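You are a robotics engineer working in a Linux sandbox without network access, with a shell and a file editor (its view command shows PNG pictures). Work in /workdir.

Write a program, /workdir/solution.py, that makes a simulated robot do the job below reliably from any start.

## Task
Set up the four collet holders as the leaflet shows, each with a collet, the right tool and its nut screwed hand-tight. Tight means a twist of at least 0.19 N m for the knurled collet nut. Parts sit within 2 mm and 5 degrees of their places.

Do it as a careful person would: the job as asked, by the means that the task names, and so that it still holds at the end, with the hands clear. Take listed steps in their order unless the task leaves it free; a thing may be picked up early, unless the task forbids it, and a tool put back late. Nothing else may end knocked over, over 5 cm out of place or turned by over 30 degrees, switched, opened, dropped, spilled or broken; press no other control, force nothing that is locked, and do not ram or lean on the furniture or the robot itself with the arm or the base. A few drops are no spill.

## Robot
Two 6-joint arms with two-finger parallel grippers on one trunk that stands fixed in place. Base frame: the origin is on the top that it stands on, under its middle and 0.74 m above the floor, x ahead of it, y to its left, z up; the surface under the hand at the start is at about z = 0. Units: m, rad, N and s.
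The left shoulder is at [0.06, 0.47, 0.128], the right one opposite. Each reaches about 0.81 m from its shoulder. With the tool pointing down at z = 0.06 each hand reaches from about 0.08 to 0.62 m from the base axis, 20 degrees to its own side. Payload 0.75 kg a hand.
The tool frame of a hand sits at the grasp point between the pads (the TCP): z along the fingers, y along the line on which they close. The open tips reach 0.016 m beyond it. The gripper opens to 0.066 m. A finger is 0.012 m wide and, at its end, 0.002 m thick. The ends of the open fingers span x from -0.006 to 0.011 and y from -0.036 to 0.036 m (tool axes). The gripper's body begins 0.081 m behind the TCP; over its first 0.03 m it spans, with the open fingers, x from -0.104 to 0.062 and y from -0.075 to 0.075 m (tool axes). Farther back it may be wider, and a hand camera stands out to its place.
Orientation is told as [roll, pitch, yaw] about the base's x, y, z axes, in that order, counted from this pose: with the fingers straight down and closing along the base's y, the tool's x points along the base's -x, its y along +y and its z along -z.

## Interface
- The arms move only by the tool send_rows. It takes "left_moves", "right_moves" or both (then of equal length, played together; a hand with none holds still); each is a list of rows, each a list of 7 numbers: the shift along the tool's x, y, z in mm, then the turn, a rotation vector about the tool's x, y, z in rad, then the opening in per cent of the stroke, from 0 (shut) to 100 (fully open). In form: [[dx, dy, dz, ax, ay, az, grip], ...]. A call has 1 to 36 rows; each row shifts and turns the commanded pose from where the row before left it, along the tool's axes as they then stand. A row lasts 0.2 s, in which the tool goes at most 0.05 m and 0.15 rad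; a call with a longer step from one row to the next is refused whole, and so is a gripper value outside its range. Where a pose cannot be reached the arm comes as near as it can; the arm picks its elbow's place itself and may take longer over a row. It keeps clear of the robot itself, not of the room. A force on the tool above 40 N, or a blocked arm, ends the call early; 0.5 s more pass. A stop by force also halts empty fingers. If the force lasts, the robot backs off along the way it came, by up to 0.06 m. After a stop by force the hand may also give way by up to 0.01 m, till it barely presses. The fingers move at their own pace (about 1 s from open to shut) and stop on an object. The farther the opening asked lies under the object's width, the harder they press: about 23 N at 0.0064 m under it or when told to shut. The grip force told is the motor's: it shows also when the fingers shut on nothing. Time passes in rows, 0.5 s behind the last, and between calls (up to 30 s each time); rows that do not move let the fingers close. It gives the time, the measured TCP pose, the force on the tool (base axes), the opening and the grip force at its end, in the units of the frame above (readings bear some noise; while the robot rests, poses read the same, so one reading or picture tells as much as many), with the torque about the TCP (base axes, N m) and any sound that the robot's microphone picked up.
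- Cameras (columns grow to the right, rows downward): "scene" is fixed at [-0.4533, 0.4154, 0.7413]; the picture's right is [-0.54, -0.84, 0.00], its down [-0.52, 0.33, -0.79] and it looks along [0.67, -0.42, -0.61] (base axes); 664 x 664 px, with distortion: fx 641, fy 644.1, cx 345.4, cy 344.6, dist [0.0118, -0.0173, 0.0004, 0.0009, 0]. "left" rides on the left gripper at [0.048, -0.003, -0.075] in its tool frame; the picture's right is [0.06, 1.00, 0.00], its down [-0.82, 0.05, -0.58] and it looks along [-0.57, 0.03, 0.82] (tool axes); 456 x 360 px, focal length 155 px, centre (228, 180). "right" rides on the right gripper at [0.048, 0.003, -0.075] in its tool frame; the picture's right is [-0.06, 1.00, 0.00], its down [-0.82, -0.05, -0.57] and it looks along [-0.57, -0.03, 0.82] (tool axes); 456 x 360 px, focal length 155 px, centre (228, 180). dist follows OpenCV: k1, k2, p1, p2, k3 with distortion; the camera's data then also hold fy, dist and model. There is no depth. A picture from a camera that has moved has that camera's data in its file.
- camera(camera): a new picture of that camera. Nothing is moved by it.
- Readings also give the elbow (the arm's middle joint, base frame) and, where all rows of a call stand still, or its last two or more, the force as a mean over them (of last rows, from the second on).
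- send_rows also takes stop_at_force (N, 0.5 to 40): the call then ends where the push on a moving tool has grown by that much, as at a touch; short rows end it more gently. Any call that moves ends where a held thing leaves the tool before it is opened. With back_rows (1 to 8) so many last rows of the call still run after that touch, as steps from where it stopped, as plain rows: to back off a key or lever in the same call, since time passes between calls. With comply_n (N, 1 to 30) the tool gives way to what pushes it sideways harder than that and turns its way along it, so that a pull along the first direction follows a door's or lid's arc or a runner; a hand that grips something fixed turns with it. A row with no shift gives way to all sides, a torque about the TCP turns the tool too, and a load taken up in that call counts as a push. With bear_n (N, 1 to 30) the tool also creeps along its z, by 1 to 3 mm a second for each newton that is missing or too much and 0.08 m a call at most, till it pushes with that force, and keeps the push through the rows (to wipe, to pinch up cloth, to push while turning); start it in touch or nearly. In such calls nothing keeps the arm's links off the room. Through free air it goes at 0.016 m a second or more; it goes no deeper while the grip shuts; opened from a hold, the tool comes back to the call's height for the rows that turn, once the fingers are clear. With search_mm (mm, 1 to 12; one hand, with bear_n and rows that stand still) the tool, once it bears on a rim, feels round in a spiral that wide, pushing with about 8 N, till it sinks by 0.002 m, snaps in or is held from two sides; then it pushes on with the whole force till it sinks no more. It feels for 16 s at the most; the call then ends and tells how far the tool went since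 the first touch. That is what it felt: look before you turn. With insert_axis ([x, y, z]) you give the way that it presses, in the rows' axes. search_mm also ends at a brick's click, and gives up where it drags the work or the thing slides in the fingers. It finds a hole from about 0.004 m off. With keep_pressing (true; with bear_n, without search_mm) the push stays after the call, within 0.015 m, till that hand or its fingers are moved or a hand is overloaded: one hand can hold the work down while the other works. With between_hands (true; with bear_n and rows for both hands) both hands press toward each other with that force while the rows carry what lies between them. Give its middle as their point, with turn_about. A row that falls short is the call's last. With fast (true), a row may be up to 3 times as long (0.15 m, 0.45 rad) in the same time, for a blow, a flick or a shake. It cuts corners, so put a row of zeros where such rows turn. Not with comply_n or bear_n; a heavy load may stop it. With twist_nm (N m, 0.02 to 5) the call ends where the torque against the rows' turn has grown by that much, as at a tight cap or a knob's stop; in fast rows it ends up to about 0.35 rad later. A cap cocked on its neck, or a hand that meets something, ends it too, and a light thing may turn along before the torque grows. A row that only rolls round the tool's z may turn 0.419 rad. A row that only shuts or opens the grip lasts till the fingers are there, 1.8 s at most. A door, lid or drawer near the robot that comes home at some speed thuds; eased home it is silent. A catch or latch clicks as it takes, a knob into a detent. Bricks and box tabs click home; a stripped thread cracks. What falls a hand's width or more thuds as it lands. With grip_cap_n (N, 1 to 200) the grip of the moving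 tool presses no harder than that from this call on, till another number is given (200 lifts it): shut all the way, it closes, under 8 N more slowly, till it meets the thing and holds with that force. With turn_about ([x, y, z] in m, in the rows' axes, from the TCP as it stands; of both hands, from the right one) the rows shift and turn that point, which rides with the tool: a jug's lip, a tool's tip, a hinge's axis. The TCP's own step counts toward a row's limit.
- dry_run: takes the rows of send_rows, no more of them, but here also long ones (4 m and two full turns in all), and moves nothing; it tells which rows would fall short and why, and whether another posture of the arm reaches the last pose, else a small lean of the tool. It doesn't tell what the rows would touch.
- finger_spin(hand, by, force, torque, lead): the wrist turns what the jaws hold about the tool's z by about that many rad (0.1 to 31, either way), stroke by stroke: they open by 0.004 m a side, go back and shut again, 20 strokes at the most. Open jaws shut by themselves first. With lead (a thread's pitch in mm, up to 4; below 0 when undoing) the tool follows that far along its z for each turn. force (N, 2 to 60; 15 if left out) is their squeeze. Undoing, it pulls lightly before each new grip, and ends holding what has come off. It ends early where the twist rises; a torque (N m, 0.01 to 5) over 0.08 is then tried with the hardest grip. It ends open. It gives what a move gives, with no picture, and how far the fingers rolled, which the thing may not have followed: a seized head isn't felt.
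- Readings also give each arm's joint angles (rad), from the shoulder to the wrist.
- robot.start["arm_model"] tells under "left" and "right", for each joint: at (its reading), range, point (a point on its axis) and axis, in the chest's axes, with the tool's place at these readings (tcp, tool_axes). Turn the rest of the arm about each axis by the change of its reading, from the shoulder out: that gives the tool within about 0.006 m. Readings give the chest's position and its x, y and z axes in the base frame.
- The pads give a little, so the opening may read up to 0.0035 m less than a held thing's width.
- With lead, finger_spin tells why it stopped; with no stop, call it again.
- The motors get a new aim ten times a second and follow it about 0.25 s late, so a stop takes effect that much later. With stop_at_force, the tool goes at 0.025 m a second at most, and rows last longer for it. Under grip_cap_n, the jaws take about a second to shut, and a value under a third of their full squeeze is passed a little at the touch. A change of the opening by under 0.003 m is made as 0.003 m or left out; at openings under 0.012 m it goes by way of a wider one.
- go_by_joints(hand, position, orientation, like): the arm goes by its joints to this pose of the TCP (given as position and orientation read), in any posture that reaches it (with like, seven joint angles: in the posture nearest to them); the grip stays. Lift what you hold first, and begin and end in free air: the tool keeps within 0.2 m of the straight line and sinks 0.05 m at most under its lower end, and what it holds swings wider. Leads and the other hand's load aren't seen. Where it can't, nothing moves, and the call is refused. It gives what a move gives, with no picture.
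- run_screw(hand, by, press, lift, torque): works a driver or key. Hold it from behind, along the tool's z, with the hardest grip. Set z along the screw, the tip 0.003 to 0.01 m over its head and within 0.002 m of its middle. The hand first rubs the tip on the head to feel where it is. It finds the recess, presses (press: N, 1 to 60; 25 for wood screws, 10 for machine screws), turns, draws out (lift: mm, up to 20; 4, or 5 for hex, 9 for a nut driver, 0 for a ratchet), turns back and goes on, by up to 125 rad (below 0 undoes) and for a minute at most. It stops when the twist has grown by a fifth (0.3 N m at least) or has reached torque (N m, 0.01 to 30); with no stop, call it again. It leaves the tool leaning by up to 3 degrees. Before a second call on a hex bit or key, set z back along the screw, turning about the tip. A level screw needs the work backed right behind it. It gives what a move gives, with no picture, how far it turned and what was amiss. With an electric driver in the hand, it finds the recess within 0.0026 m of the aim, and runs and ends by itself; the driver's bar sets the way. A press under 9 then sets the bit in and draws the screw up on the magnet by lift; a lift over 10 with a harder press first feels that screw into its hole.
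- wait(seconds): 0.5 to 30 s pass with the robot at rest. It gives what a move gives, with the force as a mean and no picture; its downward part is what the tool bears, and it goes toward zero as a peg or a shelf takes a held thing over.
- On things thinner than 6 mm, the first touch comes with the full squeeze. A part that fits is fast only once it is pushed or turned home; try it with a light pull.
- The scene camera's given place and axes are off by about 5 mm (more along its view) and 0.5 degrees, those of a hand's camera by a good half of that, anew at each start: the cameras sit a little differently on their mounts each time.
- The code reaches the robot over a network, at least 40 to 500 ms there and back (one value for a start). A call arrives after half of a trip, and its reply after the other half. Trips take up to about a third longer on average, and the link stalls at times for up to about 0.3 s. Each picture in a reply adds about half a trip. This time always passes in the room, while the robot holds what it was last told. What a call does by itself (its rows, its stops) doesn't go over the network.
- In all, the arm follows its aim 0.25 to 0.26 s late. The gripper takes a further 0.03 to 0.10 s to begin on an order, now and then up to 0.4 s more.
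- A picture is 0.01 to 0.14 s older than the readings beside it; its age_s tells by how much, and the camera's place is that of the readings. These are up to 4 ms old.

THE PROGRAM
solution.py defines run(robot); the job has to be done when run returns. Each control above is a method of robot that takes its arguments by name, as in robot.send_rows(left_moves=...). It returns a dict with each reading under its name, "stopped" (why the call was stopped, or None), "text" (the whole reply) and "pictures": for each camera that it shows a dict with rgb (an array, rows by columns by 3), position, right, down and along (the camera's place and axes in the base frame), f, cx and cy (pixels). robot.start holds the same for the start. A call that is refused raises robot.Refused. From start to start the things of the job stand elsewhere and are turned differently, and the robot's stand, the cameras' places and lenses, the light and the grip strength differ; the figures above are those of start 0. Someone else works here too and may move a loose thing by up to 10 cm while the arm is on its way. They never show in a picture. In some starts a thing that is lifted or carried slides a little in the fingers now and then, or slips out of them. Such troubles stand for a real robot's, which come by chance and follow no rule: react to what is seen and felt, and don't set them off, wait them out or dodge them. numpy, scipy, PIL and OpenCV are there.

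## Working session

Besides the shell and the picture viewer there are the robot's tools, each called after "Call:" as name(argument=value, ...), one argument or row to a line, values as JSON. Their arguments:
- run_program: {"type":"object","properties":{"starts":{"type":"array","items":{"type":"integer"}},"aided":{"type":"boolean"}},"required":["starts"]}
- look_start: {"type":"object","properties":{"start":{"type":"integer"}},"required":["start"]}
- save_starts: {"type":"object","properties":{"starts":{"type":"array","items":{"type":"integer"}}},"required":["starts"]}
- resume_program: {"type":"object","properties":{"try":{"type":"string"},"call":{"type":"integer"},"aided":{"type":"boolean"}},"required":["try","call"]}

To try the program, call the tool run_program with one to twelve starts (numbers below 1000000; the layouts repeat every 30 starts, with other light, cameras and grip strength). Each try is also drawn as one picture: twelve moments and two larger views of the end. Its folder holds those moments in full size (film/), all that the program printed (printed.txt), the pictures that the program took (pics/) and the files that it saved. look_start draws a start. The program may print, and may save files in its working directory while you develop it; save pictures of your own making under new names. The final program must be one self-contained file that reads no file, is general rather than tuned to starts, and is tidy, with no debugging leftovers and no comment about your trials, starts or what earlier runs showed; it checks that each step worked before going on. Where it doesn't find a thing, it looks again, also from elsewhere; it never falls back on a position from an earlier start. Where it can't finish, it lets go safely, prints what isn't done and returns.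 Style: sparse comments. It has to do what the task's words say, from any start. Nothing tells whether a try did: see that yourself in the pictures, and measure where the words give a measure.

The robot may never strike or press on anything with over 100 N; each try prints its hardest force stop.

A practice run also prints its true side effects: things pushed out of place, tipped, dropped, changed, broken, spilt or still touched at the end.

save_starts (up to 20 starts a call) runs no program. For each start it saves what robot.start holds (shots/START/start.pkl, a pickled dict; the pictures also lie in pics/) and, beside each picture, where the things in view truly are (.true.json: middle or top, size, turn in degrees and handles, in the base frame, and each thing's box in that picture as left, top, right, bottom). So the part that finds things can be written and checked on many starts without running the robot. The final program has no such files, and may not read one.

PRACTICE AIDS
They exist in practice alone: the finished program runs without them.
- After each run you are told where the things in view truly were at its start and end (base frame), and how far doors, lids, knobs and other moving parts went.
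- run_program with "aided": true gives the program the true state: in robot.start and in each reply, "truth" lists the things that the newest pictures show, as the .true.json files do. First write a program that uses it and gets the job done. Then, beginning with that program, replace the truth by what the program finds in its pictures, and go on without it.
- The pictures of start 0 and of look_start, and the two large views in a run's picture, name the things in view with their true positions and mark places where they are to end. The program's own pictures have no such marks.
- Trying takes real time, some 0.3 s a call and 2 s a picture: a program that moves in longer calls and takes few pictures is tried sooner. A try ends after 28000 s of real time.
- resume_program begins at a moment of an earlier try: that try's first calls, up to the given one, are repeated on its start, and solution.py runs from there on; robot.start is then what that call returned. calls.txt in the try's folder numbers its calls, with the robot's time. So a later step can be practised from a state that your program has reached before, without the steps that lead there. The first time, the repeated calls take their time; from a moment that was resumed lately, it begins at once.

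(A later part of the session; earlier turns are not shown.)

```bash
cd /workdir && cat dev/p4.py dev/p5.py
```

```text
from p3 import *  #DEV


# ---------------------------------------------------------------- the bench

FEET = np.array([[0.06, 0.47, 0], [0.06, -0.47, 0]])    # of the arms


class Part:
    """A collet, tool or nut; its frame is on the surface under it and points along it when it lies."""

    def __init__(self, kind, frame, posture=UPRIGHT):
        self.kind, self.frame, self.posture = kind, frame, posture

    @property
    def pose(self):
        return resting(self.kind, tilt_of(self.kind, self.posture), self.frame)

    @property
    def in_block(self):
        return self.kind in TOOLS and self.posture == UPRIGHT

    def points(self):
        return self.pose.out(column(self.kind.radius, 0, self.kind.height))

    def is_near(self, place, distance):
        return norm(level(place - self.frame.p)) < distance


def fit_frame(picture, outline, frame, prior):
    """Fits a level thing's place, and its yaw if the prior has a fourth number; gives the frame and the fit."""
    def moved(x):
        return frame.moved(np.r_[x[:3], 0, 0, x[3:].sum()])

    def model(x):
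        seen = picture.pose.inverse() @ moved(x)
        return outline(seen.inverse().p), seen

    fit = Fit(picture, model, prior)
    trace("frame", picture, fit)  #DEV
    return moved(fit.x), fit


def fit_standing(picture, part, spread, sink=MM):
    """A standing collet or nut as a picture shows it, and how well it shows."""
    def fit(posture):
        frame, found = fit_frame(picture, partial(part_outline, part.kind, posture), part.frame, [spread, spread, sink])
        return Part(part.kind, frame, posture), found.score * min(1, found.seen / 20)

    found, score = fit(part.posture)
    if part.kind is NUT and picture.steepness(found.points()) > 0.5:
        posture = INVERTED if bore_is_wide(picture, found.frame) else UPRIGHT
        if posture != part.posture:
            return fit(posture)
    return found, score


def borne_out(part, pictures):
    """Whether the steepest of some other pictures agrees; from its head, a lying collet looks like a standing one."""
    points = part.points()
    picture = max(pictures, key=lambda view: view.steepness(points), default=None)
    if part.kind is NUT or picture is None or picture.steepness(points) < 0.65:
        return True
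    return fit_standing(picture, part, 4 * MM)[1] > 0.55


def fit_block(picture, height, frame, spread):
    """A block's frame as a picture shows it, or None."""
    prior = [spread, spread, 1.3 * MM, 10 * spread]
    frame, fit = fit_frame(picture, partial(block_outline, height), Pose(level(frame.p), frame.R), prior)
    return frame if fit.score * min(1, fit.seen / 40) > 0.4 else None


class Bench:
    """What stands where."""

    def __init__(self, calibration):
        self.calibration = calibration
        self.leaflet, self.blocks, self.parts = None, {}, []
        self.loads = [[] for _ in range(4)]
        self.lifted, self.mistaken = [], []     # parts once taken up, and those that a close look did not bear out

    def holder(self, index):
        return self.calibration.rack().out(holder_place(index))

    def seat(self, index, kind, rise=0.0):
        return standing(*self.holder(index)[:2], z=kind.seat + rise)

    def rim(self, index):
        """The height of what stands highest on a holder."""
        return max([NOSE_Z] + [kind.seat + kind.height for kind in self.loads[index]])

    def cylinders(self):
        return [[(kind.radius + MM, kind.seat, kind.seat + kind.height) for kind in load] for load in self.loads]

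    def missing(self, kind):
        """How many of a kind are neither in a holder nor known to be on the bench."""
        known = [other for load in self.loads for other in load] + [part.kind for part in self.parts]
        return (1 if kind in TOOLS else 4) - known.count(kind)

    def solids(self, skip=None):
        """Points on each thing that a hand has to keep clear of or that hides the bench."""
        rack = self.calibration.rack()
        clouds = [column(0.045, 0, 0.045, 0.01), rack.out(box(*RACK)), rack.out(box(0.02, RACK[1] + 0.015, 0.006))]
        clouds += [foot + column(0.105, 0, 0.012, 0.012) for foot in FEET]
        clouds.append(rack.out(sheet([WALL, -0.7, 0], [0, 1.4, 0], 0.45 * UP, 0.03)))
        for index, load in enumerate(self.cylinders()):
            shapes = [(FLANGE_R, RACK[2], FLANGE_Z), (NOSE_R, FLANGE_Z, NOSE_Z), *load]
            clouds += [self.holder(index) + column(*shape) for shape in shapes]
        clouds += [frame.out(box(BLOCK_HALF, BLOCK_HALF, height)) for height, frame in self.blocks.items()]
        clouds += [part.points() for part in self.parts if part is not skip]
        if self.leaflet:
            paper = sheet([-0.008, -LEAFLET_HALF, 0], [0, 2 * LEAFLET_HALF, 0], LEAFLET_TOP, 0.012)
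            clouds.append(self.leaflet.out(paper))
        return clouds

    def points(self, skip=None):
        return np.vstack(self.solids(skip))

    def bare(self, picture, clouds=()):
        """A copy of a picture without the things that are known, and without some more clouds of points."""
        picture = copy(picture)
        picture.free = picture.free.copy()
        for cloud in [*self.solids(), *clouds]:
            picture.cover(picture.pose.into(cloud))
        picture.free = cv2.erode(picture.free, np.ones((3, 3)))
        return picture

    def on_block(self, height, places):
        return height in self.blocks and within(self.blocks[height], BLOCK_HALF, BLOCK_HALF, places)

    def is_open(self, places):
        """Whether a loose part can be at a place, or at each of several."""
        rack = self.calibration.rack()
        taken = within(rack, RACK[0] + 0.004, RACK[1] + 0.004, places) | self.on_block(TOOL_BLOCK, places)
        taken |= norm(places[..., :2], axis=-1) < 0.05
        for foot in FEET:
            taken |= (norm((places - foot)[..., :2], axis=-1) < 0.105) | within(standing(-0.14, foot[1]), 0.2, 0.1, places)
        if self.leaflet:
            taken |= within(self.leaflet @ standing(0.3, 0), 0.3, LEAFLET_HALF, places)
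        return within(rack, WALL - 0.07, 0.62, places) & ~taken

    def free_places(self, arm, count):
        """The roomiest places on an arm's half of the bench."""
        places = lattice([0.27, 0.16 * arm.sign, 0], 0.21, 0.03).reshape(-1, 3)
        room = cKDTree(self.points()[:, :2]).query(places[:, :2])[0]
        rating = np.minimum(room, 0.1) - 0.15 * norm(places - [0.25, 0.2 * arm.sign, 0], axis=1)
        return [places[k] for k in np.argsort(-rating) if room[k] > 0.045 and self.is_open(places[k])][:count]

    def note_parts(self, pictures, doubted=()):
        """Adds the standing collets and nuts that the pictures show, except where some doubted ones were."""
        for kind, z in ((NUT, 0.012), (COLLET, 0.034)):
            seen = [(picture.steepness(place[None]), place, picture)
                    for picture in pictures for place in spots(picture, kind, z) if self.is_open(place)]
            for steepness, place, picture in sorted(seen, key=lambda sighting: -sighting[0]):
                near = (part.is_near(place, 0.6 * part.kind.radius + kind.radius) for part in [*self.parts, *doubted])
                if steepness > 0.55 and not any(near):
                    floor = 0.010 if self.on_block(COLLET_BLOCK, place) else 0.0
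                    part, score = fit_standing(picture, Part(kind, standing(*place[:2], z=floor)), 4 * MM)
                    if score > 0.58 and borne_out(part, [other for other in pictures if other is not picture]):
                        self.parts.append(part)
                        say("noted", self, part)  #DEV

    def note_blocks(self, pictures):
        """Finds the blocks; the one with the tools lies to the right of the rack."""
        for frame in guess_blocks(pictures):
            height = TOOL_BLOCK if self.calibration.rack().into(frame.p)[1] < 0 else COLLET_BLOCK
            picture = max(pictures, key=lambda view: view.steepness(frame.p[None]))
            self.blocks[height] = fit_block(picture, height, frame, 5 * MM) or frame
            log("block", height, frame.p * 1000, bearing(frame.R[:, 0]) / DEG, self.blocks[height].p * 1000)  #DEV

    def note_tools(self, pictures):
        """Tells the tools in the block apart by their colours."""
        holes = self.blocks[TOOL_BLOCK].out(BLOCK_HOLES) + 0.007 * UP
        colours = [tip_colour(pictures, hole) for hole in holes]
        if any(colour is None for colour in colours):
            return
        waiting = [kind for kind in TOOLS if self.missing(kind)]
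        gaps = [{None: min(colour_gap(colour, BLOCK_COLOUR), colour_gap(colour, BENCH_COLOUR)),
                 **{kind: colour_gap(colour, kind.colour) for kind in waiting}} for colour in colours]

        def cost(order):
            absent = set(waiting) - set(order) - {part.kind for part in self.lifted}
            return sum(gap[kind] for gap, kind in zip(gaps, order)) + 2 * len(absent)

        order = min(permutations(waiting + [None] * 4, 4), key=cost)
        log("TOOLS", [kind and kind.name[:4] for kind in order], np.array(sorted(map(cost, set(permutations(waiting + [None] * 4, 4))))[:2]))  #DEV
        self.parts += [Part(kind, Pose(hole, np.eye(3))) for hole, kind in zip(holes, order) if kind]
        [say("noted", self, part) for part in self.parts if part.in_block]  #DEV

    def note_lying(self, picture, kind, place):
        """Adds and gives the part that a close picture shows lying near a place, if it does."""
        score, frame = guess_lying([self.bare(picture)], kind, self.is_open, place, 0.07, MM)
        log("LYING", kind.name, "score %.2f" % score, frame.p * 1000, bearing(frame.R[:, 0]) / DEG)  #DEV
        if score < 0.5:
            return None
        if kind in TOOLS and not tip_ahead(picture, kind, frame.shifted(kind.radius * UP)):
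            frame = frame @ standing(0, 0, np.pi)
        self.parts.append(Part(kind, frame, LYING))
        say("noted", self, self.parts[-1])  #DEV
        return self.parts[-1]

    def locate(self, picture, part, spread):
        """Corrects a standing part's place from a close picture; tells whether it is there."""
        if part.in_block:
            old = self.blocks[TOOL_BLOCK]
            new = fit_block(picture, TOOL_BLOCK, old, spread)
            if new:
                self.blocks[TOOL_BLOCK] = new
                for other in self.parts:
                    if other.in_block:
                        other.frame = Pose(new.out(old.into(other.frame.p)), other.frame.R)
            return new is not None
        found, score = fit_standing(picture, part, spread, min(spread, 2 * MM))
        there = score > (0.33 if part.kind is NUT else 0.48)
        if there:
            part.frame, part.posture = found.frame, found.posture
        return there

    def seated_height(self, picture, index, kind):
        """How far a collet or nut stands above its seat in a holder, or None where none shows."""
        frame, fit = fit_frame(picture, partial(part_outline, kind, UPRIGHT), self.seat(index, kind), [MM, MM, 4 * MM])
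        log("SEATFIT", kind.name, fit.x * 1000, "%.2f" % fit.score)  #DEV
        return frame.p[2] - kind.seat if fit.score > 0.48 else None

    def shows_collet(self, picture, index):
        height = self.seated_height(picture, index, COLLET)
        return height is not None and abs(height) < 3 * MM
from p4 import *  #DEV


# ---------------------------------------------------------------- planning

SPINS = np.arange(24) * 15 * DEG
MARGINS = (0.012, 0.005)

# held: the part's pose in the hand; take, put: the hand's poses; stop: where the part is set down on the way, if at all.
Plan = namedtuple("Plan", "arm part held take put stop")


def hold_on(kind, lean, at=None):
    """A part's pose in a hand that leans against its axis and holds it at some height above its foot."""
    R = attitude(0, lean)
    pad = PAD * [0.5, 1, 1] if kind is NUT else PAD
    return Pose((at or kind.hold) * UP - R @ pad, R).inverse()


def hand_for(like, held, pose):
    """The hand's pose nearest to a given one that has the held part at a pose."""
    R = turn(cross(like.R @ held.R[:, 2], pose.R[:, 2])) @ like.R
    return Pose(pose.p - R @ held.p, R)


def opening_for(kind):
    return 2 * kind.radius + (0.016 if kind is NUT else 0.02)


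def spun(pose, spins=SPINS):
    return [pose @ standing(0, 0, spin) for spin in spins]


def headway(part, hand):
    """How far a hand has to rise from its grip for the fingertips to clear the part."""
    return part.points()[:, 2].max() + 0.007 + TIP - hand.p[2]


def hand_gap(hand, opening, points):
    """Room between the hand and some points or the bench; the fingers' share counts double."""
    def gap(*spans):
        return np.sqrt(sum(np.maximum(np.maximum(low - v, v - high), 0) ** 2 for v, low, high in spans).min(initial=1))

    x, y, z = hand.into(points).T
    y, depth = abs(y), np.clip(TIP - z, 0, 0.097)
    fingers = gap((x, -MM - 0.16 * depth, 7 * MM + 0.3 * depth), (z, -0.081, TIP),
                  (y, opening / 2, opening / 2 + np.minimum(3 * MM + 0.55 * depth, 0.042)))
    body = gap((x, -0.104, 0.062), (y, 0, 0.075), (z, -0.22, -0.081))
    camera = gap((x, 0.03, 0.066), (y, 0, 0.025), (z, -0.1, -0.07))
    bench = hand.out(np.array(list(product((-0.104, 0.066), (-0.075, 0.075), [-0.075]))))[:, 2].min()
    return min(2 * fingers, body, camera, bench)


def travel_gap(hand, opening, load, points):
    """Room for a hand on its way; load is the kind that it holds and its pose in the hand, or None."""
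    points = points[norm(points - hand.p, axis=1) < 0.28]
    gap = min(hand_gap(hand, opening, points), 2 * (hand.p[2] - TIP))
    if load:
        kind, pose = load[0], hand @ load[1]
        local = pose.into(points)
        sideways = np.maximum(norm(local[:, :2], axis=1) - kind.radius, 0)
        lengthways = local[:, 2] - np.clip(local[:, 2], 0, kind.height)
        gap = min(gap, np.hypot(2 * sideways, lengthways).min(initial=1), pose.p[2])
    return gap


class Planner:
    """Finds grips and clear ways, and keeps the idle arm out of them."""

    def __init__(self, bench, arms):
        self.bench, self.arms = bench, arms

    def nearest_arms(self, place):
        return sorted(self.arms, key=lambda arm: norm(arm.shoulder - place))

    def route(self, arm, goal, opening, load=None, skip=None, before=()):
        """Poses up, across and down to a goal that keep clear of everything, or None."""
        start, points = before[-1] if before else arm.pose, self.bench.points(skip)
        a, b = arm.polar(start), arm.polar(goal)
        shares = np.linspace(0, 1, int((abs(b - a) / [0.06, 0.03, 1, 0.1, 0.1, 0.1]).max()) + 3)
        tight = []
        for rise, pull in product((0, 0.03, 0.06, 0.1, 0.15), (0, 0.05, 0.12, -0.08)):
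            across = []
            for share in shares:
                way = a + (b - a) * share
                way[1] = max(way[1] - pull * np.sin(np.pi * share), min(way[1], 0.24))
                way[2] = max(a[2], b[2]) + rise
                across.append(arm.above(arm.from_polar(*way), 0))
            gap = min(travel_gap(pose, opening, load, points) for pose in across)
            corners = [start, across[0], *across, across[-1], goal]
            poses = [pose for p, q in zip(corners, corners[1:]) for pose in straight(p, q)]
            if gap > 0.035 and arm.can_follow([*before, *poses]):
                return poses
            if 0.008 < gap <= 0.035:
                tight.append((gap, poses))
        tight.sort(key=lambda option: -option[0])
        return next((poses for _, poses in tight[:8] if arm.can_follow([*before, *poses])), None)

    def make_way(self, arm):
        for other in self.arms:
            if other is not arm:
                self.park(other)

    def park(self, arm):
        goal = Pose([0.30, 0.47 * arm.sign, 0.28], attitude(0))
        if norm(arm.pose.p - goal.p) > 0.05:
            arm.follow(self.route(arm, goal, arm.opening) or straight(arm.pose, goal))

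    def travel(self, arm, goal, skip=None):
        self.make_way(arm)
        poses = self.route(arm, goal, arm.opening or arm.width, arm.part and (arm.part.kind, arm.held), skip)
        if poses is None:
            raise Trouble("there is no clear way")
        arm.follow(poses)

    def best_hand(self, arm, poses, held, opening, rise, margin, skip=None, square=False):
        """The clearest hand pose that has the held part at one of some poses and can be come down to."""
        points, rated = self.bench.points(skip), []
        points = points[norm(points - poses[0].p, axis=1) < 0.33]
        for pose in poses:
            hand = pose @ held.inverse()
            if abs(hand.R[2, 1]) < 0.05 and hand.R[2, 2] < -0.45 and arm.headroom(hand) > rise:
                yaw = abs(arm.polar(hand)[3])
                gap = min(hand_gap(hand.shifted(z * UP), opening, points) for z in (0, 0.015, 0.035, 0.06))
                if gap > margin and yaw < 2.8:
                    along_rack = abs(hand.R[:, 1] @ self.bench.calibration.rack().R[:, 1])
                    rated.append((min(gap, 0.025) - 0.003 * yaw + 0.012 * along_rack * square, hand))
        rated.sort(key=lambda option: -option[0])
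        if rated:
            self.make_way(arm)
        return next((hand for _, hand in rated[:10] if arm.can_reach(hand, rise)), None)

    def seat_hand(self, arm, index, kind, held, margin):
        seat = self.bench.seat(index, kind, 4 * MM)
        rise = self.bench.rim(index) + 0.012 - seat.p[2]
        return self.best_hand(arm, spun(seat), held, opening_for(kind), rise, margin, square=True)

    def take_hand(self, arm, part, held, margin):
        return self.best_hand(arm, spun(part.pose), held, opening_for(part.kind), 0.07, margin, part)

    def connects(self, plan, rise):
        """Whether there are ways to the part and from there to above where it goes."""
        arm, part, held, take, put, _ = plan
        self.make_way(arm)
        there = self.route(arm, arm.above(take, headway(part, take) + 0.035), opening_for(part.kind), None, part)
        return there and self.route(arm, arm.above(put, rise), 2 * part.kind.radius, (part.kind, held), part,
                                    [*there, take, take.shifted(0.045 * UP)])

    def direct(self, parts, index):
        """A plan that brings one of some parts straight to a holder."""
        seats = {}
        for margin, part in product(MARGINS, parts):
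            kind = part.kind
            if part.posture == UPRIGHT:
                leans = (0, 10, -10, 20, 30, 38, 45, 52) + (() if kind in TOOLS else (-20, -30))
            else:
                leans = (-46, -52, 54, 60) if kind in TOOLS else ()
            for lean, arm in product(leans, self.nearest_arms(self.bench.holder(index))):
                held = hold_on(kind, lean * DEG)
                if (arm, lean, margin) not in seats:
                    seats[arm, lean, margin] = self.seat_hand(arm, index, kind, held, margin)
                put = seats[arm, lean, margin]
                plan = Plan(arm, part, held, put and self.take_hand(arm, part, held, margin), put, None)
                if plan.take and self.connects(plan, self.bench.rim(index) + 0.026 - kind.seat):
                    return plan
        return None

    def rest_hands(self, arm, part, held, tilt, margin):
        """Hand poses that set a held part down at roomy places; one that will lie is laid so that it can be raised."""
        kind, lies = part.kind, abs(np.cos(tilt)) < 0.7
        sideways = np.radians([[90], [-90], [120], [-120], [60], [-60], [150], [-150], [180], [30], [-30]])
        for place, yaws in product(self.bench.free_places(arm, 4), sideways if lies else [SPINS]):
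            frames = [standing(*place[:2], bearing(arm.shoulder - place) + yaw) for yaw in yaws]
            poses = [pose for frame in frames for pose in spun(resting(kind, tilt, frame), (0, np.pi))]
            hand = self.best_hand(arm, poses, held, opening_for(kind), 0.06, margin, part)
            if hand and (not lies or self.take_hand(arm, Part(kind, frames[0], LYING), hold_on(kind, -46 * DEG), margin)):
                yield hand

    def relay(self, parts):
        """A plan that sets one of some parts down at a roomy place, turned toward upright where that can be."""
        for raised, margin, part in product((1, 0), MARGINS, parts):
            kind, posture = part.kind, part.posture - raised
            if posture < (LYING if kind in TOOLS else UPRIGHT):
                continue
            tilt = tilt_of(kind, posture) + 10 * DEG * raised
            halfway = (tilt + tilt_of(kind, part.posture)) / 2
            heights = (0.5, 0.3, 0.7, 0.13, 0.87) if kind in TOOLS else (0.5,)
            for arm, share, lean, side in product(self.nearest_arms(part.frame.p), heights, (4, 9, -15, 20), (-1, 1)):
                held = hold_on(kind, side * halfway + lean * DEG, share * kind.height)
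                take = self.take_hand(arm, part, held, margin)
                for put in self.rest_hands(arm, part, held, tilt, margin) if take else ():
                    plan = Plan(arm, part, held, take, put, posture)
                    if self.connects(plan, 0.06):
                        return plan
        return None

    def plan(self, kind, index):
        """The next move toward having a part of a kind in a holder; the outer holders get the outer parts."""
        waiting = [other for other, load in enumerate(self.bench.loads) if kind not in load]
        side = 1 if index == min(waiting) else -1
        parts = sorted((part for part in self.bench.parts if part.kind is kind), key=lambda part: -side * part.frame.p[1])
        plan = self.direct(parts, index) or self.relay(parts)
        if plan is None:
            raise Trouble(f"no {kind.name} is within reach" if parts else f"no {kind.name} was found")
        log("PLAN", kind.name, index, plan.arm.side, "posture", plan.part.posture, "stop", plan.stop, "lean %.0f" % (np.arctan2(-plan.held.R[0, 2], -plan.held.R[2, 2]) / DEG), "at", plan.part.frame.p * 1000, "take", plan.arm.polar(plan.take)[3:] / DEG, "put", plan.arm.polar(plan.put)[3:] / DEG, "gaps %.0f %.0f" % tuple(1000 * hand_gap(h, opening_for(kind), self.bench.points(plan.part)) for h in (plan.take, plan.put)))  #DEV
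        return plan
```

```bash
cd /workdir && cat dev/p6.py dev/p7.py
```

```text
from p5 import *  #DEV


# ---------------------------------------------------------------- looking round

# x, y, z, yaw and lean of the left hand; the right one mirrors them.
RACK_VIEWS = ((0.28, 0.10, 0.3, 0, 0), (0.24, 0.04, 0.3, 0.3, 0), (0.34, 0.06, 0.3, -0.3, 0), (0.28, 0.16, 0.3, -1.5, 0))
BENCH_VIEWS = ((0.30, 0.12, 0.27, 0, 0.4), (0.24, 0.02, 0.25, -1.57, 0), (0.24, 0.18, 0.25, -1.57, 0),
               (0.26, 0.35, 0.25, -1.57, 0))
WIDE_VIEWS = ((0.36, 0.56, 0.3, 0.6, 0.2), (0.46, 0.32, 0.27, -0.4, 0), (0.40, 0.08, 0.27, -0.6, 0),
              (0.05, 0.22, 0.25, -2.2, 0))


class Scout:
    """Takes the hand cameras round and fills in the bench."""

    def __init__(self, planner):
        self.planner, self.bench, self.arms = planner, planner.bench, planner.arms

    def view(self, arm, x, y, z, yaw=0.0, lean=0.0):
        """A picture from a place, or from as near to it as is safe; None where the hand cannot go there."""
        goal, points = Pose([x, y, z], attitude(yaw, lean)), self.bench.points()
        for _ in range(20):
            if arm.headroom(goal) > 0.01 and hand_gap(goal, STROKE, points) > 0.03:
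                return self.picture_from(arm, goal)
            goal = goal.shifted(0.01 * unit(level(arm.shoulder - goal.p)))
        return None

    def picture_from(self, arm, goal):
        arm.opening = STROKE
        try:
            self.planner.travel(arm, goal)
        except Trouble:
            log("no view", goal.p)  #DEV
            return None
        return arm.look()

    def views(self, arm, views):
        for x, y, z, yaw, lean in views:
            picture = self.view(arm, x, y * arm.sign, z, yaw * arm.sign, lean)
            if picture:
                yield picture

    def look_at(self, place):
        """A close picture from above a place, or None."""
        for height, lean, arm in product((0.065, 0.11, 0.16), (-0.25, 0.1), self.planner.nearest_arms(place)):
            held = Pose([0.02, 0, height], attitude(0, lean)).inverse()
            hand = self.planner.best_hand(arm, spun(Pose(place, np.eye(3))), held, STROKE, 0.02, 0.02)
            if hand and self.planner.route(arm, hand, STROKE):
                return self.picture_from(arm, hand)
        return None

    def calibrate(self, arm):
        """Finds the rack and learns the arm's errors from it."""
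        loads = self.bench.cylinders()
        first = next((picture for picture in self.views(arm, RACK_VIEWS) if arm.find_rack(picture, loads)), None)
        if first is None:
            raise Trouble("the rack was not found")
        pictures = [first]
        for x, y, z, yaw in ((0, 0.06, 0.17, -0.6), (0.02, 0.10, 0.17, 0.5), (-0.02, 0.2, 0.24, -1.4)):
            picture = self.view(arm, *self.bench.calibration.rack().out(np.array([x, y * arm.sign, z])), yaw * arm.sign)
            if picture:
                arm.sight_rack(picture, loads)
                pictures.append(picture)
        return pictures

    def survey(self, first=False):
        bench, pictures = self.bench, []
        for arm in self.arms:
            pictures += self.calibrate(arm) if first else []
            pictures += self.views(arm, BENCH_VIEWS)
        for picture in pictures:
            picture.arm.place(picture)
        bench.leaflet = guess_leaflet(pictures) or bench.leaflet
        log("leaflet", bench.leaflet and (bench.leaflet.p * 1000, bearing(bench.leaflet.R[:, 0]) / DEG), "rack", bench.calibration.x[:3] * 1000)  #DEV
        bench.parts = []
        bench.note_blocks(pictures)
        bench.note_parts(pictures, bench.mistaken)
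        self.study_tools()
        if any(bench.missing(kind) > 0 for kind in KINDS):
            for arm in self.arms[::-1]:
                pictures += self.views(arm, WIDE_VIEWS)
            if len(bench.blocks) < 2:
                bench.note_blocks(pictures)
                self.study_tools()
            bench.note_parts(pictures, bench.mistaken)
            for kind in KINDS:
                self.search(kind, pictures)
        log("SURVEY missing", [bench.missing(kind) for kind in KINDS])  #DEV

    def study_tools(self):
        bench, pictures = self.bench, []
        if TOOL_BLOCK in bench.blocks and any(bench.missing(kind) for kind in TOOLS):
            for yaw in (0.0, 1.0, -0.8, 1.8):
                block = bench.blocks[TOOL_BLOCK]
                picture = self.view(self.planner.nearest_arms(block.p)[0], *level(block.p + 0.03 * heading(yaw), 0.16), yaw)
                frame = picture and fit_block(picture, TOOL_BLOCK, block, 8 * MM)
                if frame:
                    bench.blocks[TOOL_BLOCK] = frame
                    pictures.append(picture)
                if len(pictures) == 2:
                    break
            bench.note_tools(pictures)

    def search(self, kind, pictures):
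        """Takes close looks at what may be a fallen part, till none of its kind is missing."""
        bench, tried = self.bench, []
        while bench.missing(kind) > 0 and len(tried) < 5:
            bare = [bench.bare(picture, tried) for picture in pictures]
            score, frame = guess_lying(bare, kind, bench.is_open, (0.25, 0), 0.6, 3 * MM)
            log("SEARCH", kind.name, "%.2f" % score, frame.p * 1000)  #DEV
            if score < 0.3:
                break
            tried.append(frame.p + column(0.03, 0, 0.01))
            self.examine(kind, frame.p)

    def examine(self, kind, place):
        """Notes what stands at a place, or the part of a kind that lies there."""
        picture = self.look_at(place)
        if picture:
            self.bench.note_parts([picture])
            if self.bench.missing(kind) > 0:
                return self.bench.note_lying(picture, kind, place)
        return None
from p6 import *  #DEV


# ---------------------------------------------------------------- the job

FEELING_ROUND = np.array([(0, 0), (-2, 0), (2, 0), (0, 2), (0, -2), (-4, 0), (4, 0), (0, 0)]) * MM
SNUG, TIGHT = 0.22, 0.36        # twists as read, which holds up to 0.13 N m of the wrist's own friction


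class Job:
    def __init__(self, robot):
        calibration = Calibration()
        self.bench = Bench(calibration)
        self.arms = [Arm(robot, side, calibration) for side in ("left", "right")]
        self.planner = Planner(self.bench, self.arms)
        self.scout = Scout(self.planner)
        self.tight = []

    def sight(self, arm):
        """Looks at the held part and the rack."""
        picture = arm.look()
        if arm.part:
            arm.check_hold(picture)
            picture.cover((arm.mount.inverse() @ arm.held).out(column(arm.part.kind.radius + 1.5 * MM, 0, arm.part.kind.height)))
            say("hold", self, arm)  #DEV
        arm.sight_rack(picture, self.bench.cylinders())
        return picture

    def approach(self, plan):
        """Brings the open fingers round the part; False where a close look calls for a new plan."""
        bench, (arm, part, held, take, _, _) = self.bench, plan
        kind, posture, clear = part.kind, part.posture, headway(part, take)

        def grasp(rise=0.0):
            return hand_for(take, held, part.pose).shifted(rise * UP)

        arm.opening = opening_for(kind)
        self.planner.travel(arm, arm.above(take, clear + 0.035), part)
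        if posture == LYING:
            arm.settle(grasp(clear), 1.2 * MM)
            low = grasp().out(PAD)[2]
            z = arm.lower(lambda z: grasp(z - low), low + 3 * MM, low - 6 * MM * (kind in TOOLS))
            if kind in TOOLS:
                part.frame.p[2] = z + ((FINGER - PAD) @ arm.pose.R[2]).min()
                log("FLOOR %.1f" % (part.frame.p[2] * 1000))  #DEV
                if part.frame.p[2] > 6 * MM:
                    raise Trouble(f"the fingers met something beside the {kind.name}")
            return True
        for spread, rise, tolerance in ((8 * MM, clear, 2 * MM), (2 * MM, 0, 2 * MM), (1.5 * MM, 0, 0.7 * MM)):
            picture = arm.look()
            there = bench.locate(picture, part, spread)
            say("located %d" % there if rise else "located" if spread < 2 * MM else "near", self, part)  #DEV
            if not there:
                bench.parts.remove(part)
                bench.mistaken.append(part)
            if rise or not there:
                bench.note_parts([picture])
            if not there and bench.missing(kind) > 0:
                raise Trouble(f"the {kind.name} is not where it was")
            if not there or part.posture != posture or hand_gap(grasp(), arm.opening, bench.points(part)) < 2 * MM:
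                return False
            arm.settle(grasp(rise), tolerance)
        return True

    def pick(self, plan):
        """Grips and lifts the planned part; False where a new plan is needed."""
        arm, part, kind = plan.arm, plan.part, plan.part.kind
        if not self.approach(plan):
            return False
        if not arm.shuts_on(kind):
            raise Trouble(f"the {kind.name} was missed")
        if kind is COLLET and part.posture == UPRIGHT and plan.stop is None and arm.width < 0.0224:
            part.posture = INVERTED
            arm.release(opening_for(kind), 0.04)
            return False
        picture = arm.look()
        if part.posture != LYING:
            self.bench.locate(picture, part, 1.5 * MM)
        self.bench.parts.remove(part)
        self.bench.lifted.append(part)
        arm.take(part, plan.held, picture)
        say("gripped", self, arm)  #DEV
        arm.follow([arm.pose.shifted(z * UP) for z in (0.005, 0.012, 0.02, 0.03, 0.045)])
        arm.check_hold(arm.look())
        say("lifted", self, arm)  #DEV
        return True

    def insert(self, arm, hand, index, mouth, end):
        """Lowers the held part into a holder, trying round about where it stands on the mouth."""
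        rim, aside = self.bench.rim(index), np.zeros(3)

        def over(z):
            return hand_for(hand, arm.held, Pose(level(self.bench.holder(index), z) + aside, np.eye(3)))

        self.planner.travel(arm, arm.above(over(rim), 0.03))
        self.sight(arm)
        for x, y in FEELING_ROUND:
            aside = x * cross(UP, hand.R[:, 1]) + y * level(hand.R[:, 1])
            arm.settle(over(rim + 0.007), 1.5 * MM)
            self.sight(arm)
            arm.settle(over(rim + 0.006))
            say("over", self, arm)  #DEV
            z = arm.lower(over, mouth, end)
            if z < (mouth + end) / 2 + MM:
                if norm(arm.miss(over(z))[:2]) > 5.5 * MM:
                    raise Trouble(f"the {arm.part.kind.name} slid off the holder")
                kind = arm.part.kind; self.sight(arm); aside = np.zeros(3); e = arm.miss(over(z)); ax = np.array([cross(UP, hand.R[:, 1]), level(hand.R[:, 1])])  #DEV
                log("ERR", kind.name, arm.side, "lean %.0f" % (np.arccos(-hand.R[2, 2]) / DEG), ax @ e[:3] * 1000, "tilt", ax @ e[3:] / DEG, "z %.1f" % (z * 1000))  #DEV
                return
            log("BLOCKED at", z)  #DEV
            arm.move(arm.pose.shifted((rim + 0.007 - z) * UP), 0.005)
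        raise Trouble(f"the {arm.part.kind.name} does not go in")

    def seat(self, plan, index):
        """Puts the held part into a holder, lets go and makes sure that it is there."""
        bench, arm, kind = self.bench, plan.arm, plan.part.kind
        mouth, end = (NOSE_Z + 0.003, kind.seat + 0.005) if kind is NUT else (bench.rim(index), kind.seat + 0.002)
        self.insert(arm, plan.put, index, mouth, end)
        if kind is COLLET:
            arm.release(opening_for(kind), 0.02)
            seated = bench.shows_collet(self.sight(arm), index)
        else:
            arm.release(opening_for(kind))
            seated = self.feels(arm, kind, hand_for(plan.put, plan.held, bench.seat(index, kind, end - kind.seat)))
        if not seated:
            raise Trouble(f"the {kind.name} does not sit in T{index + 1}")
        bench.loads[index].append(kind)
        say("SEATED", self, Part(kind, bench.seat(index, kind)))  #DEV

    def feels(self, arm, kind, hand):
        """Whether the fingers find a kind of part at a pose."""
        arm.settle(hand, 1.5 * MM)
        there = arm.shuts_on(kind)
        log("FEELS", kind.name, arm.width)  #DEV
        arm.release(opening_for(kind), 0.02)
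        return there

    def set_down(self, arm, hand, pose):
        """Lowers the held part onto the surface under a pose and lets go."""
        def over(z):
            return hand_for(hand, arm.held, Pose(level(pose.p, z), pose.R))

        self.planner.travel(arm, arm.above(over(pose.p[2]), 0.06))
        arm.settle(over(pose.p[2] + 0.015), 2 * MM)
        arm.lower(over, pose.p[2] + 2 * MM, pose.p[2] - 5 * MM)
        arm.release(opening_for(arm.part.kind), 0.05)

    def relay(self, plan):
        kind, pose = plan.part.kind, plan.put @ plan.held
        self.set_down(plan.arm, plan.put, pose)
        lying = self.scout.examine(kind, level(pose.out(kind.height / 2 * UP)))
        if lying and plan.stop == LYING and lying.frame.R[:, 0] @ pose.R[:, 2] < -0.7:
            lying.frame = lying.frame @ standing(0, 0, np.pi)

    def let_go(self, plan):
        """Frees the hand after a trouble; a part that it still holds is laid down where there is room."""
        arm, part = plan.arm, plan.part
        if arm.holds():
            tilts = np.radians([90, 70, 55]) if part.kind in TOOLS else [tilt_of(part.kind, part.posture)]
            with suppress(Trouble):
                arm.rise(0.04)
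                hand = next((hand for tilt in tilts
                             for hand in self.planner.rest_hands(arm, part, arm.held, tilt, MARGINS[-1])), None)
                if hand:
                    self.set_down(arm, hand, hand @ arm.held)
        if arm.holds():
            here = arm.pose
            with suppress(Trouble):
                arm.lower(lambda z: here.shifted((z - here.out(arm.point)[2]) * UP), 0, 0)
        arm.release(opening_for(part.kind), 0.05)

    def reach_holder(self, index, kind, opening):
        """Brings the nearer hand upright over a holder; gives the arm and its pose there by the part's height."""
        bench, held = self.bench, hold_on(kind, 0)
        arm = self.planner.nearest_arms(bench.holder(index))[0]

        def around(rise, yaw=None):
            yaw = bearing(-arm.pose.R[:, 0]) if yaw is None else yaw
            return bench.seat(index, kind, rise) @ standing(0, 0, yaw) @ held.inverse()

        arm.opening = opening
        if norm(arm.pose.p - around(0).p) > 0.04 or arm.pose.R[2, 2] > -0.99:
            self.planner.travel(arm, arm.above(around(0, 0), kind.height - kind.hold + 0.02))
            self.sight(arm)
        return arm, around

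    def fell_in(self, kind, index):
        """Whether a part that left the fingers has landed in its holder."""
        if kind is not COLLET:
            arm, around = self.reach_holder(index, kind, opening_for(kind))
            return self.feels(arm, kind, around(0.004))
        picture = self.scout.look_at(self.bench.seat(index, kind, kind.height).p)
        if picture:
            picture.arm.sight_rack(picture, self.bench.cylinders())
        return bool(picture) and self.bench.shows_collet(picture, index)

    def mount(self, kind, index):
        """Gets a part of a kind into a holder; after a trouble it looks round again and starts afresh."""
        bench, troubles = self.bench, 0
        for _ in range(12):
            plan = None
            try:
                plan = self.planner.plan(kind, index)
                if self.pick(plan):
                    if plan.stop is None:
                        return self.seat(plan, index)
                    self.relay(plan)
            except Trouble as trouble:
                print(f"T{index + 1}: {trouble}")
                log("TROUBLE", kind.name, index, trouble)  #DEV
                troubles += 1 if plan else 2
                if plan:
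                    loose = plan.part in bench.lifted and not plan.arm.holds()
                    self.let_go(plan)
                    if loose and plan.stop is None and self.fell_in(kind, index):
                        log("FELL IN")  #DEV
                        return bench.loads[index].append(kind)
                if troubles > 5:
                    break
                self.scout.survey()
        raise Trouble(f"no {kind.name} could be put in")

    def tighten(self, index):
        """Screws a nut down stroke by stroke, then twists it with fresh grips till it is surely tight."""
        opening, turned, peaks, snug = 2 * NUT.radius + 0.01, 0.0, [], False
        arm, around = self.reach_holder(index, NUT, opening)
        arm.settle(around(0.0045), 1.5 * MM)
        try:
            while turned < 40 and len(peaks) < 4 and max(peaks, default=0) < TIGHT:
                if not snug or arm.wrist > 2:
                    arm.roll(-2.8 - arm.wrist)
                arm.settle(around(max(0, 0.0045 - turned * 0.24 * MM)), 1.2 * MM)
                if not arm.shuts_on(NUT):
                    raise Trouble("the nut is not between the fingers")
                if snug:
                    peaks.append(arm.strain(TIGHT))
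                    snug = peaks[-1] > SNUG
                    log("PEAK", peaks[-1])  #DEV
                while arm.wrist < 2.5 and not snug:
                    angle = min(np.clip(17.5 - turned, 0.4, 2.0), 2.85 - arm.wrist)
                    arm.roll(angle, 0.3 * MM * angle)
                    turned, snug = turned + angle, arm.twist > SNUG
                log("STROKE turned %.1f" % turned, "twist", arm.twist, "snug", snug)  #DEV
                arm.grip(opening)
        finally:
            arm.release(opening, 0.025)
        log("TIGHT turned %.1f" % turned, "peaks", peaks)  #DEV
        height = self.bench.seated_height(self.sight(arm), index, NUT)
        say("tight", self, Part(NUT, self.bench.seat(index, NUT)))  #DEV
        if max(peaks, default=0) < TIGHT - 0.05:
            raise Trouble("the nut does not get tight")
        if height is not None and height > 2.5 * MM:
            raise Trouble("the nut is tight but stands too high")
        self.tight.append(index)

    def screw_on(self, index):
        self.mount(NUT, index)
        try:
            self.tighten(index)
        except Trouble as trouble:
            print(f"T{index + 1}: {trouble}")
            log("TROUBLE tighten", index, trouble)  #DEV
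            self.tighten(index)

    def work(self):
        self.scout.survey(first=True)
        steps = [(0, index, partial(self.mount, COLLET)) for index in (3, 2, 1, 0)]
        steps += [(1, index, partial(self.mount, TOOLS[index])) for index in (3, 2, 0, 1)]
        steps += [(2, index, self.screw_on) for index in range(4)]
        for stage, index, step in steps:
            if len(self.bench.loads[index]) == stage:
                try:
                    step(index)
                except Trouble as trouble:
                    print(f"T{index + 1}: {trouble}")
                    log("GAVE UP", index, trouble)  #DEV

    def finish(self):
        for arm in self.arms:
            with suppress(Trouble):
                self.planner.park(arm)
        for index, load in enumerate(self.bench.loads):
            left = [kind.name for kind in (COLLET, TOOLS[index], NUT) if kind not in load]
            if left:
                print(f"Not done: T{index + 1} lacks its {', '.join(left)}.")
            elif index not in self.tight:
                print(f"Not done: the nut of T{index + 1} is not known to be tight.")
        if len(self.tight) == 4:
            print("All four holders are set up.")


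def run(robot):
    job = Job(robot)
    try:
        job.work()
    except Trouble as trouble:
        print(f"Stopped: {trouble}")
    job.finish()
```

```bash
cd /workdir && ls runs | tail -30; cat dev/lg.sh; cat dev/ld.py; cat dev/t23.py | head -60; cat dev/dbg.py
```

```text
018_start14
018_start15
018_start17
018_start18
018_start20
018_start24
019_start11
019_start16
019_start18
019_start19
019_start2
019_start24
019_start28
019_start29
019_start3
019_start5
019_start6
019_start8
020_start1
020_start21
020_start23
020_start24
020_start26
020_start4
020_start46
020_start5
020_start54
020_start6
020_start7
020_start9
#!/bin/bash
# lg.sh RUN pattern before after
grep -n -B${3:-0} -A${4:-0} -E "$2" /workdir/runs/$1/log.txt | sed -E 's/send_rows //; s/np.float64//g; s/ +/ /g; s/; the commanded pose is now the measured one//' | cut -c1-${W:-170}
import sys,pickle,glob,time; sys.path.insert(0,'/workdir/dev')
from p3 import *
from t1 import show
from plot import grid
def load(run):
    out=[]
    for d in pickle.load(open(run+'/pics.pkl','rb')):
        pic=Picture(d,d['width']);pic.pose=Pose(*d['pose']);pic.mount=Pose(*d['mount']);pic.mask_fingers(pic.mount);pic.d=d;out.append(pic)
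    return out
def crop(pic,c,r=45,f=4,gamma=.8):
    im=np.clip(pic.d['rgb'][...,::-1],0,255);im=(255*(im/255)**gamma).astype(np.uint8)
    return cv2.warpAffine(im,np.float32([[f,0,(r-c[0])*f],[0,f,(r-c[1])*f]]),(2*r*f,2*r*f),flags=cv2.INTER_CUBIC)
def each(run,keep=lambda d:True):
    for d in pickle.load(open(run+'/pics.pkl','rb')):
        if keep(d):
            pic=Picture(d,d['width']);pic.pose=Pose(*d['pose']);pic.mount=Pose(*d['mount']);pic.mask_fingers(pic.mount);pic.d=d;yield pic
import sys;sys.path.insert(0,'/workdir/dev')
from ld import *
import p2,p3,p4
from p4 import *
for m in (p3,p4): m.trace=m.log=m.say=lambda *a,**k:None
def bench_for(pic,truth0):
    c=Calibration();c.x[:3]=pic.d['rack'];b=Bench(c)
    for t in truth0:
        if t['name']=='leaflet':
            yaw=(t['yaw']+90)*DEG; b.leaflet=standing(*(np.array(t['centre'])-.0965*heading(yaw))[:2],yaw)
        if 'block' in t['name']: b.blocks[TOOL_BLOCK if 'tool' in t['name'] else COLLET_BLOCK]=standing(*t['centre'][:2],t['yaw']*DEG)
    return b
def job(run):
    out=[];known={}
    for d in pickle.load(open(run+'/pics.pkl','rb')):
        for t in d['truth'] or []:
            if t['name'] in('leaflet','tool block','collet block'): known.setdefault(t['name'],t)
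    for pic in each(run,lambda d:d['width']>.06):
        if pic.width<.06 or not pic.d['truth'] or pic.d['n']<15: continue
        b=bench_for(pic,known.values()); x=pic.d['rack']
        off=level([.1855+.05*round((x[0]-.1855)/.05)-x[0],.05*round(x[1]/.05)-x[1]])
        for kind,z,name in((NUT,.012,'knurled collet nut'),(COLLET,.034,'collet')):
            T=[t for t in pic.d['truth'] if t['name']==name and t['centre'][2]<.04]
            got=set()
            for place,st in spots(b.bare(pic) if BARE else pic,kind,z):
                steep=unit(pic.pose.p-place)[2]
                if steep<.55 or not b.is_open(place): continue
                floor=.01 if b.on_block(COLLET_BLOCK,place) else 0
                part,score=fit_standing(pic,Part(kind,standing(*place[:2],z=floor)),[4*MM,4*MM,MM])
                d=[norm((np.array(t['centre'])-off-part.frame.p)[:2]) for t in T]
                k=int(np.argmin(d)) if d else None; true=bool(d) and d[k]<.011 and (T[k]['tilt']<20 or T[k]['tilt']>160)
                if true: got.add(k)
                near=min(pic.d['truth'],key=lambda t:norm((np.array(t['centre'])-off-part.frame.p)[:2]))
                out.append(dict(run=run,n=pic.d['n'],kind=kind.name,true=true,score=score,st=st,steep=steep,p=part.frame.p,post=part.posture,dist=norm(pic.pose.p-place),near=(near['name'],near['tilt'],norm((np.array(near['centre'])-off-part.frame.p)[:2]))))
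            for k,t in enumerate(T):
                c=np.array(t['centre'])-off
                if k not in got and t['tilt']<20 and unit(pic.pose.p-c)[2]>.6 and pic.sample(pic.light,c+column(kind.radius,-.01,.01))[1].all():
                    out.append(dict(run=run,n=pic.d['n'],kind=kind.name,true=None,p=c,steep=unit(pic.pose.p-c)[2]))
    return out
BARE=False
if __name__=='__main__':
    runs=sorted(glob.glob('runs/019_*')+glob.glob('runs/018_*'))
    R=sum(map(job,runs),[]);pickle.dump(R,open('/tmp/cand.pkl','wb'))
    for kind in('nut','collet'):
        for tr in(True,False):
            s=np.array([r['score'] for r in R if r['kind']==kind and r['true'] is tr]);print(kind,tr,len(s),np.histogram(s,np.arange(0,1.01,.1))[0])
        print(' missed',sum(r['kind']==kind and r['true'] is None for r in R))
RUN = globals().get('run')
import pickle, json, time as _time
np.set_printoptions(suppress=True, precision=2, linewidth=220)
LOGF = open('log.txt', 'w')
PICS = []; MOVES = []
CTX = {}
def log(*a):
    print(*a, file=LOGF); LOGF.flush()
def draw(pic, outs, f=2):
    im = cv2.resize(np.clip(pic.colour*[200,160,115],0,255)[...,::-1].astype(np.uint8)*1, None, fx=f, fy=f, interpolation=cv2.INTER_CUBIC)
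    for o, fr in outs:
        uv, n = pic.trace(o, fr)
        for (a, b), k in zip(uv, o[:, 6]):
            if k > 0 and abs(a) < 2000 and abs(b) < 2000:
                cv2.circle(im, (int(((a+.5)*f-.5)*16), int(((b+.5)*f-.5)*16)), 12, (0, 0, 255), -1, cv2.LINE_AA, 4)
    return im
def trace(tag, pic, fit):
    log('  fit', tag, 'pic', CTX.get('n'), 'score %.2f seen %d' % (fit.score, fit.seen), 'x', fit.x*1000, 'sd', fit.spread()*1000)
    pic.__dict__.setdefault('outs', []).append(fit.model(fit.x))
    cv2.imwrite('f%03d.jpg' % CTX.get('n', 0), draw(pic, pic.outs)[:480], [cv2.IMWRITE_JPEG_QUALITY, 88])
class Spy:
    def __init__(s, robot):
        s.r = robot; s.start = robot.start; s.Refused = robot.Refused; s.truth = robot.start.get('truth'); s.n = 0; CTX['robot'] = s
    def __getattr__(s, name):
        def call(**kw):
            r = getattr(s.r, name)(**kw); s.n += 1
            if r.get('truth'): s.truth = r['truth']
            if name == 'camera': CTX['n'] = s.n; s.data = r['pictures'][kw['camera']]
            elif name != 'dry_run':
                side = kw.get('hand') or ('left' if 'left_moves' in kw else 'right')
                opts = {k: v for k, v in kw.items() if 'moves' not in k}
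                log('  #%d' % s.n, name, side[0], len(kw.get(side+'_moves', [])), opts or '', 't', r['time_s'], 'p', np.array(r[side+'_position'])*1000, 'F', r[side+'_ft_force'], 'w', r[side+'_gripper_width'], r[side+'_grasp_force'], r['stopped'] or '', 'tw', r[side+'_wrist_torque'][2], {k: v for k, v in r.items() if not k.startswith(('left', 'right', 'chest', 'text', 'pictures', 'truth', 'time_s', 'stopped'))} or '')
            return r
        return call
def truths(name):
    return [t for t in CTX['robot'].truth if name in t['name'] and (name == t['name'] or 'block' not in t['name'])]
def keep(arm, pic, tag='', **kw):
    PICS.append(dict(tag=tag, n=CTX['n'], side=arm.side, rgb=CTX['robot'].data['rgb'], f=pic.f, cx=pic.centre[0]+.5, cy=pic.centre[1]+.5, width=pic.width, pose=(pic.pose.p, pic.pose.R), mount=(arm.mount.p, arm.mount.R), rack=arm.calibration.x[:3].copy(), truth=CTX['robot'].truth, held=arm.part and (arm.part.kind.name, arm.held.p, arm.held.R), **kw))
def dump(): pickle.dump(PICS, open('pics.pkl', 'wb')); pickle.dump(MOVES, open('moves.pkl', 'wb'))
def say(tag, job, what):
    if not CTX['robot'].truth: return
    kind, pose = (what.part.kind, what.pose @ what.held) if isinstance(what, Arm) else (what.kind, what.pose)
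    name = {'collet': 'collet', 'nut': 'knurled collet nut'}.get(kind.name, kind.name.split(' ', 1)[-1])
    T = truths(name); x = getattr(job, 'bench', job).calibration.x; mid = pose.out(kind.height/2*UP)
    off = level([.1855 + .05*round((x[0]-.1855)/.05) - x[0], .05*round(x[1]/.05) - x[1]])
    if not T: return log('TRUTH', tag, name, 'not shown')
    t = min(T, key=lambda t: norm(np.array(t['centre']) - mid))
    log('TRUTH', tag, name, 'centre-mine', (np.array(t['centre']) - off - mid)*1000, 'tilt', t['tilt'], 'mine %.0f' % (np.arccos(pose.R[2, 2].clip(-1, 1))/DEG), 'at', t['centre'])
def run(robot):
    robot = Spy(robot); t0 = _time.process_time()
    try:
        (globals().get('experiment') or RUN)(robot)
    except Exception:
        import traceback; log(traceback.format_exc()); print(traceback.format_exc().splitlines()[-1])
    finally:
        log('END cpu %.0f' % (_time.process_time() - t0)); dump()
```

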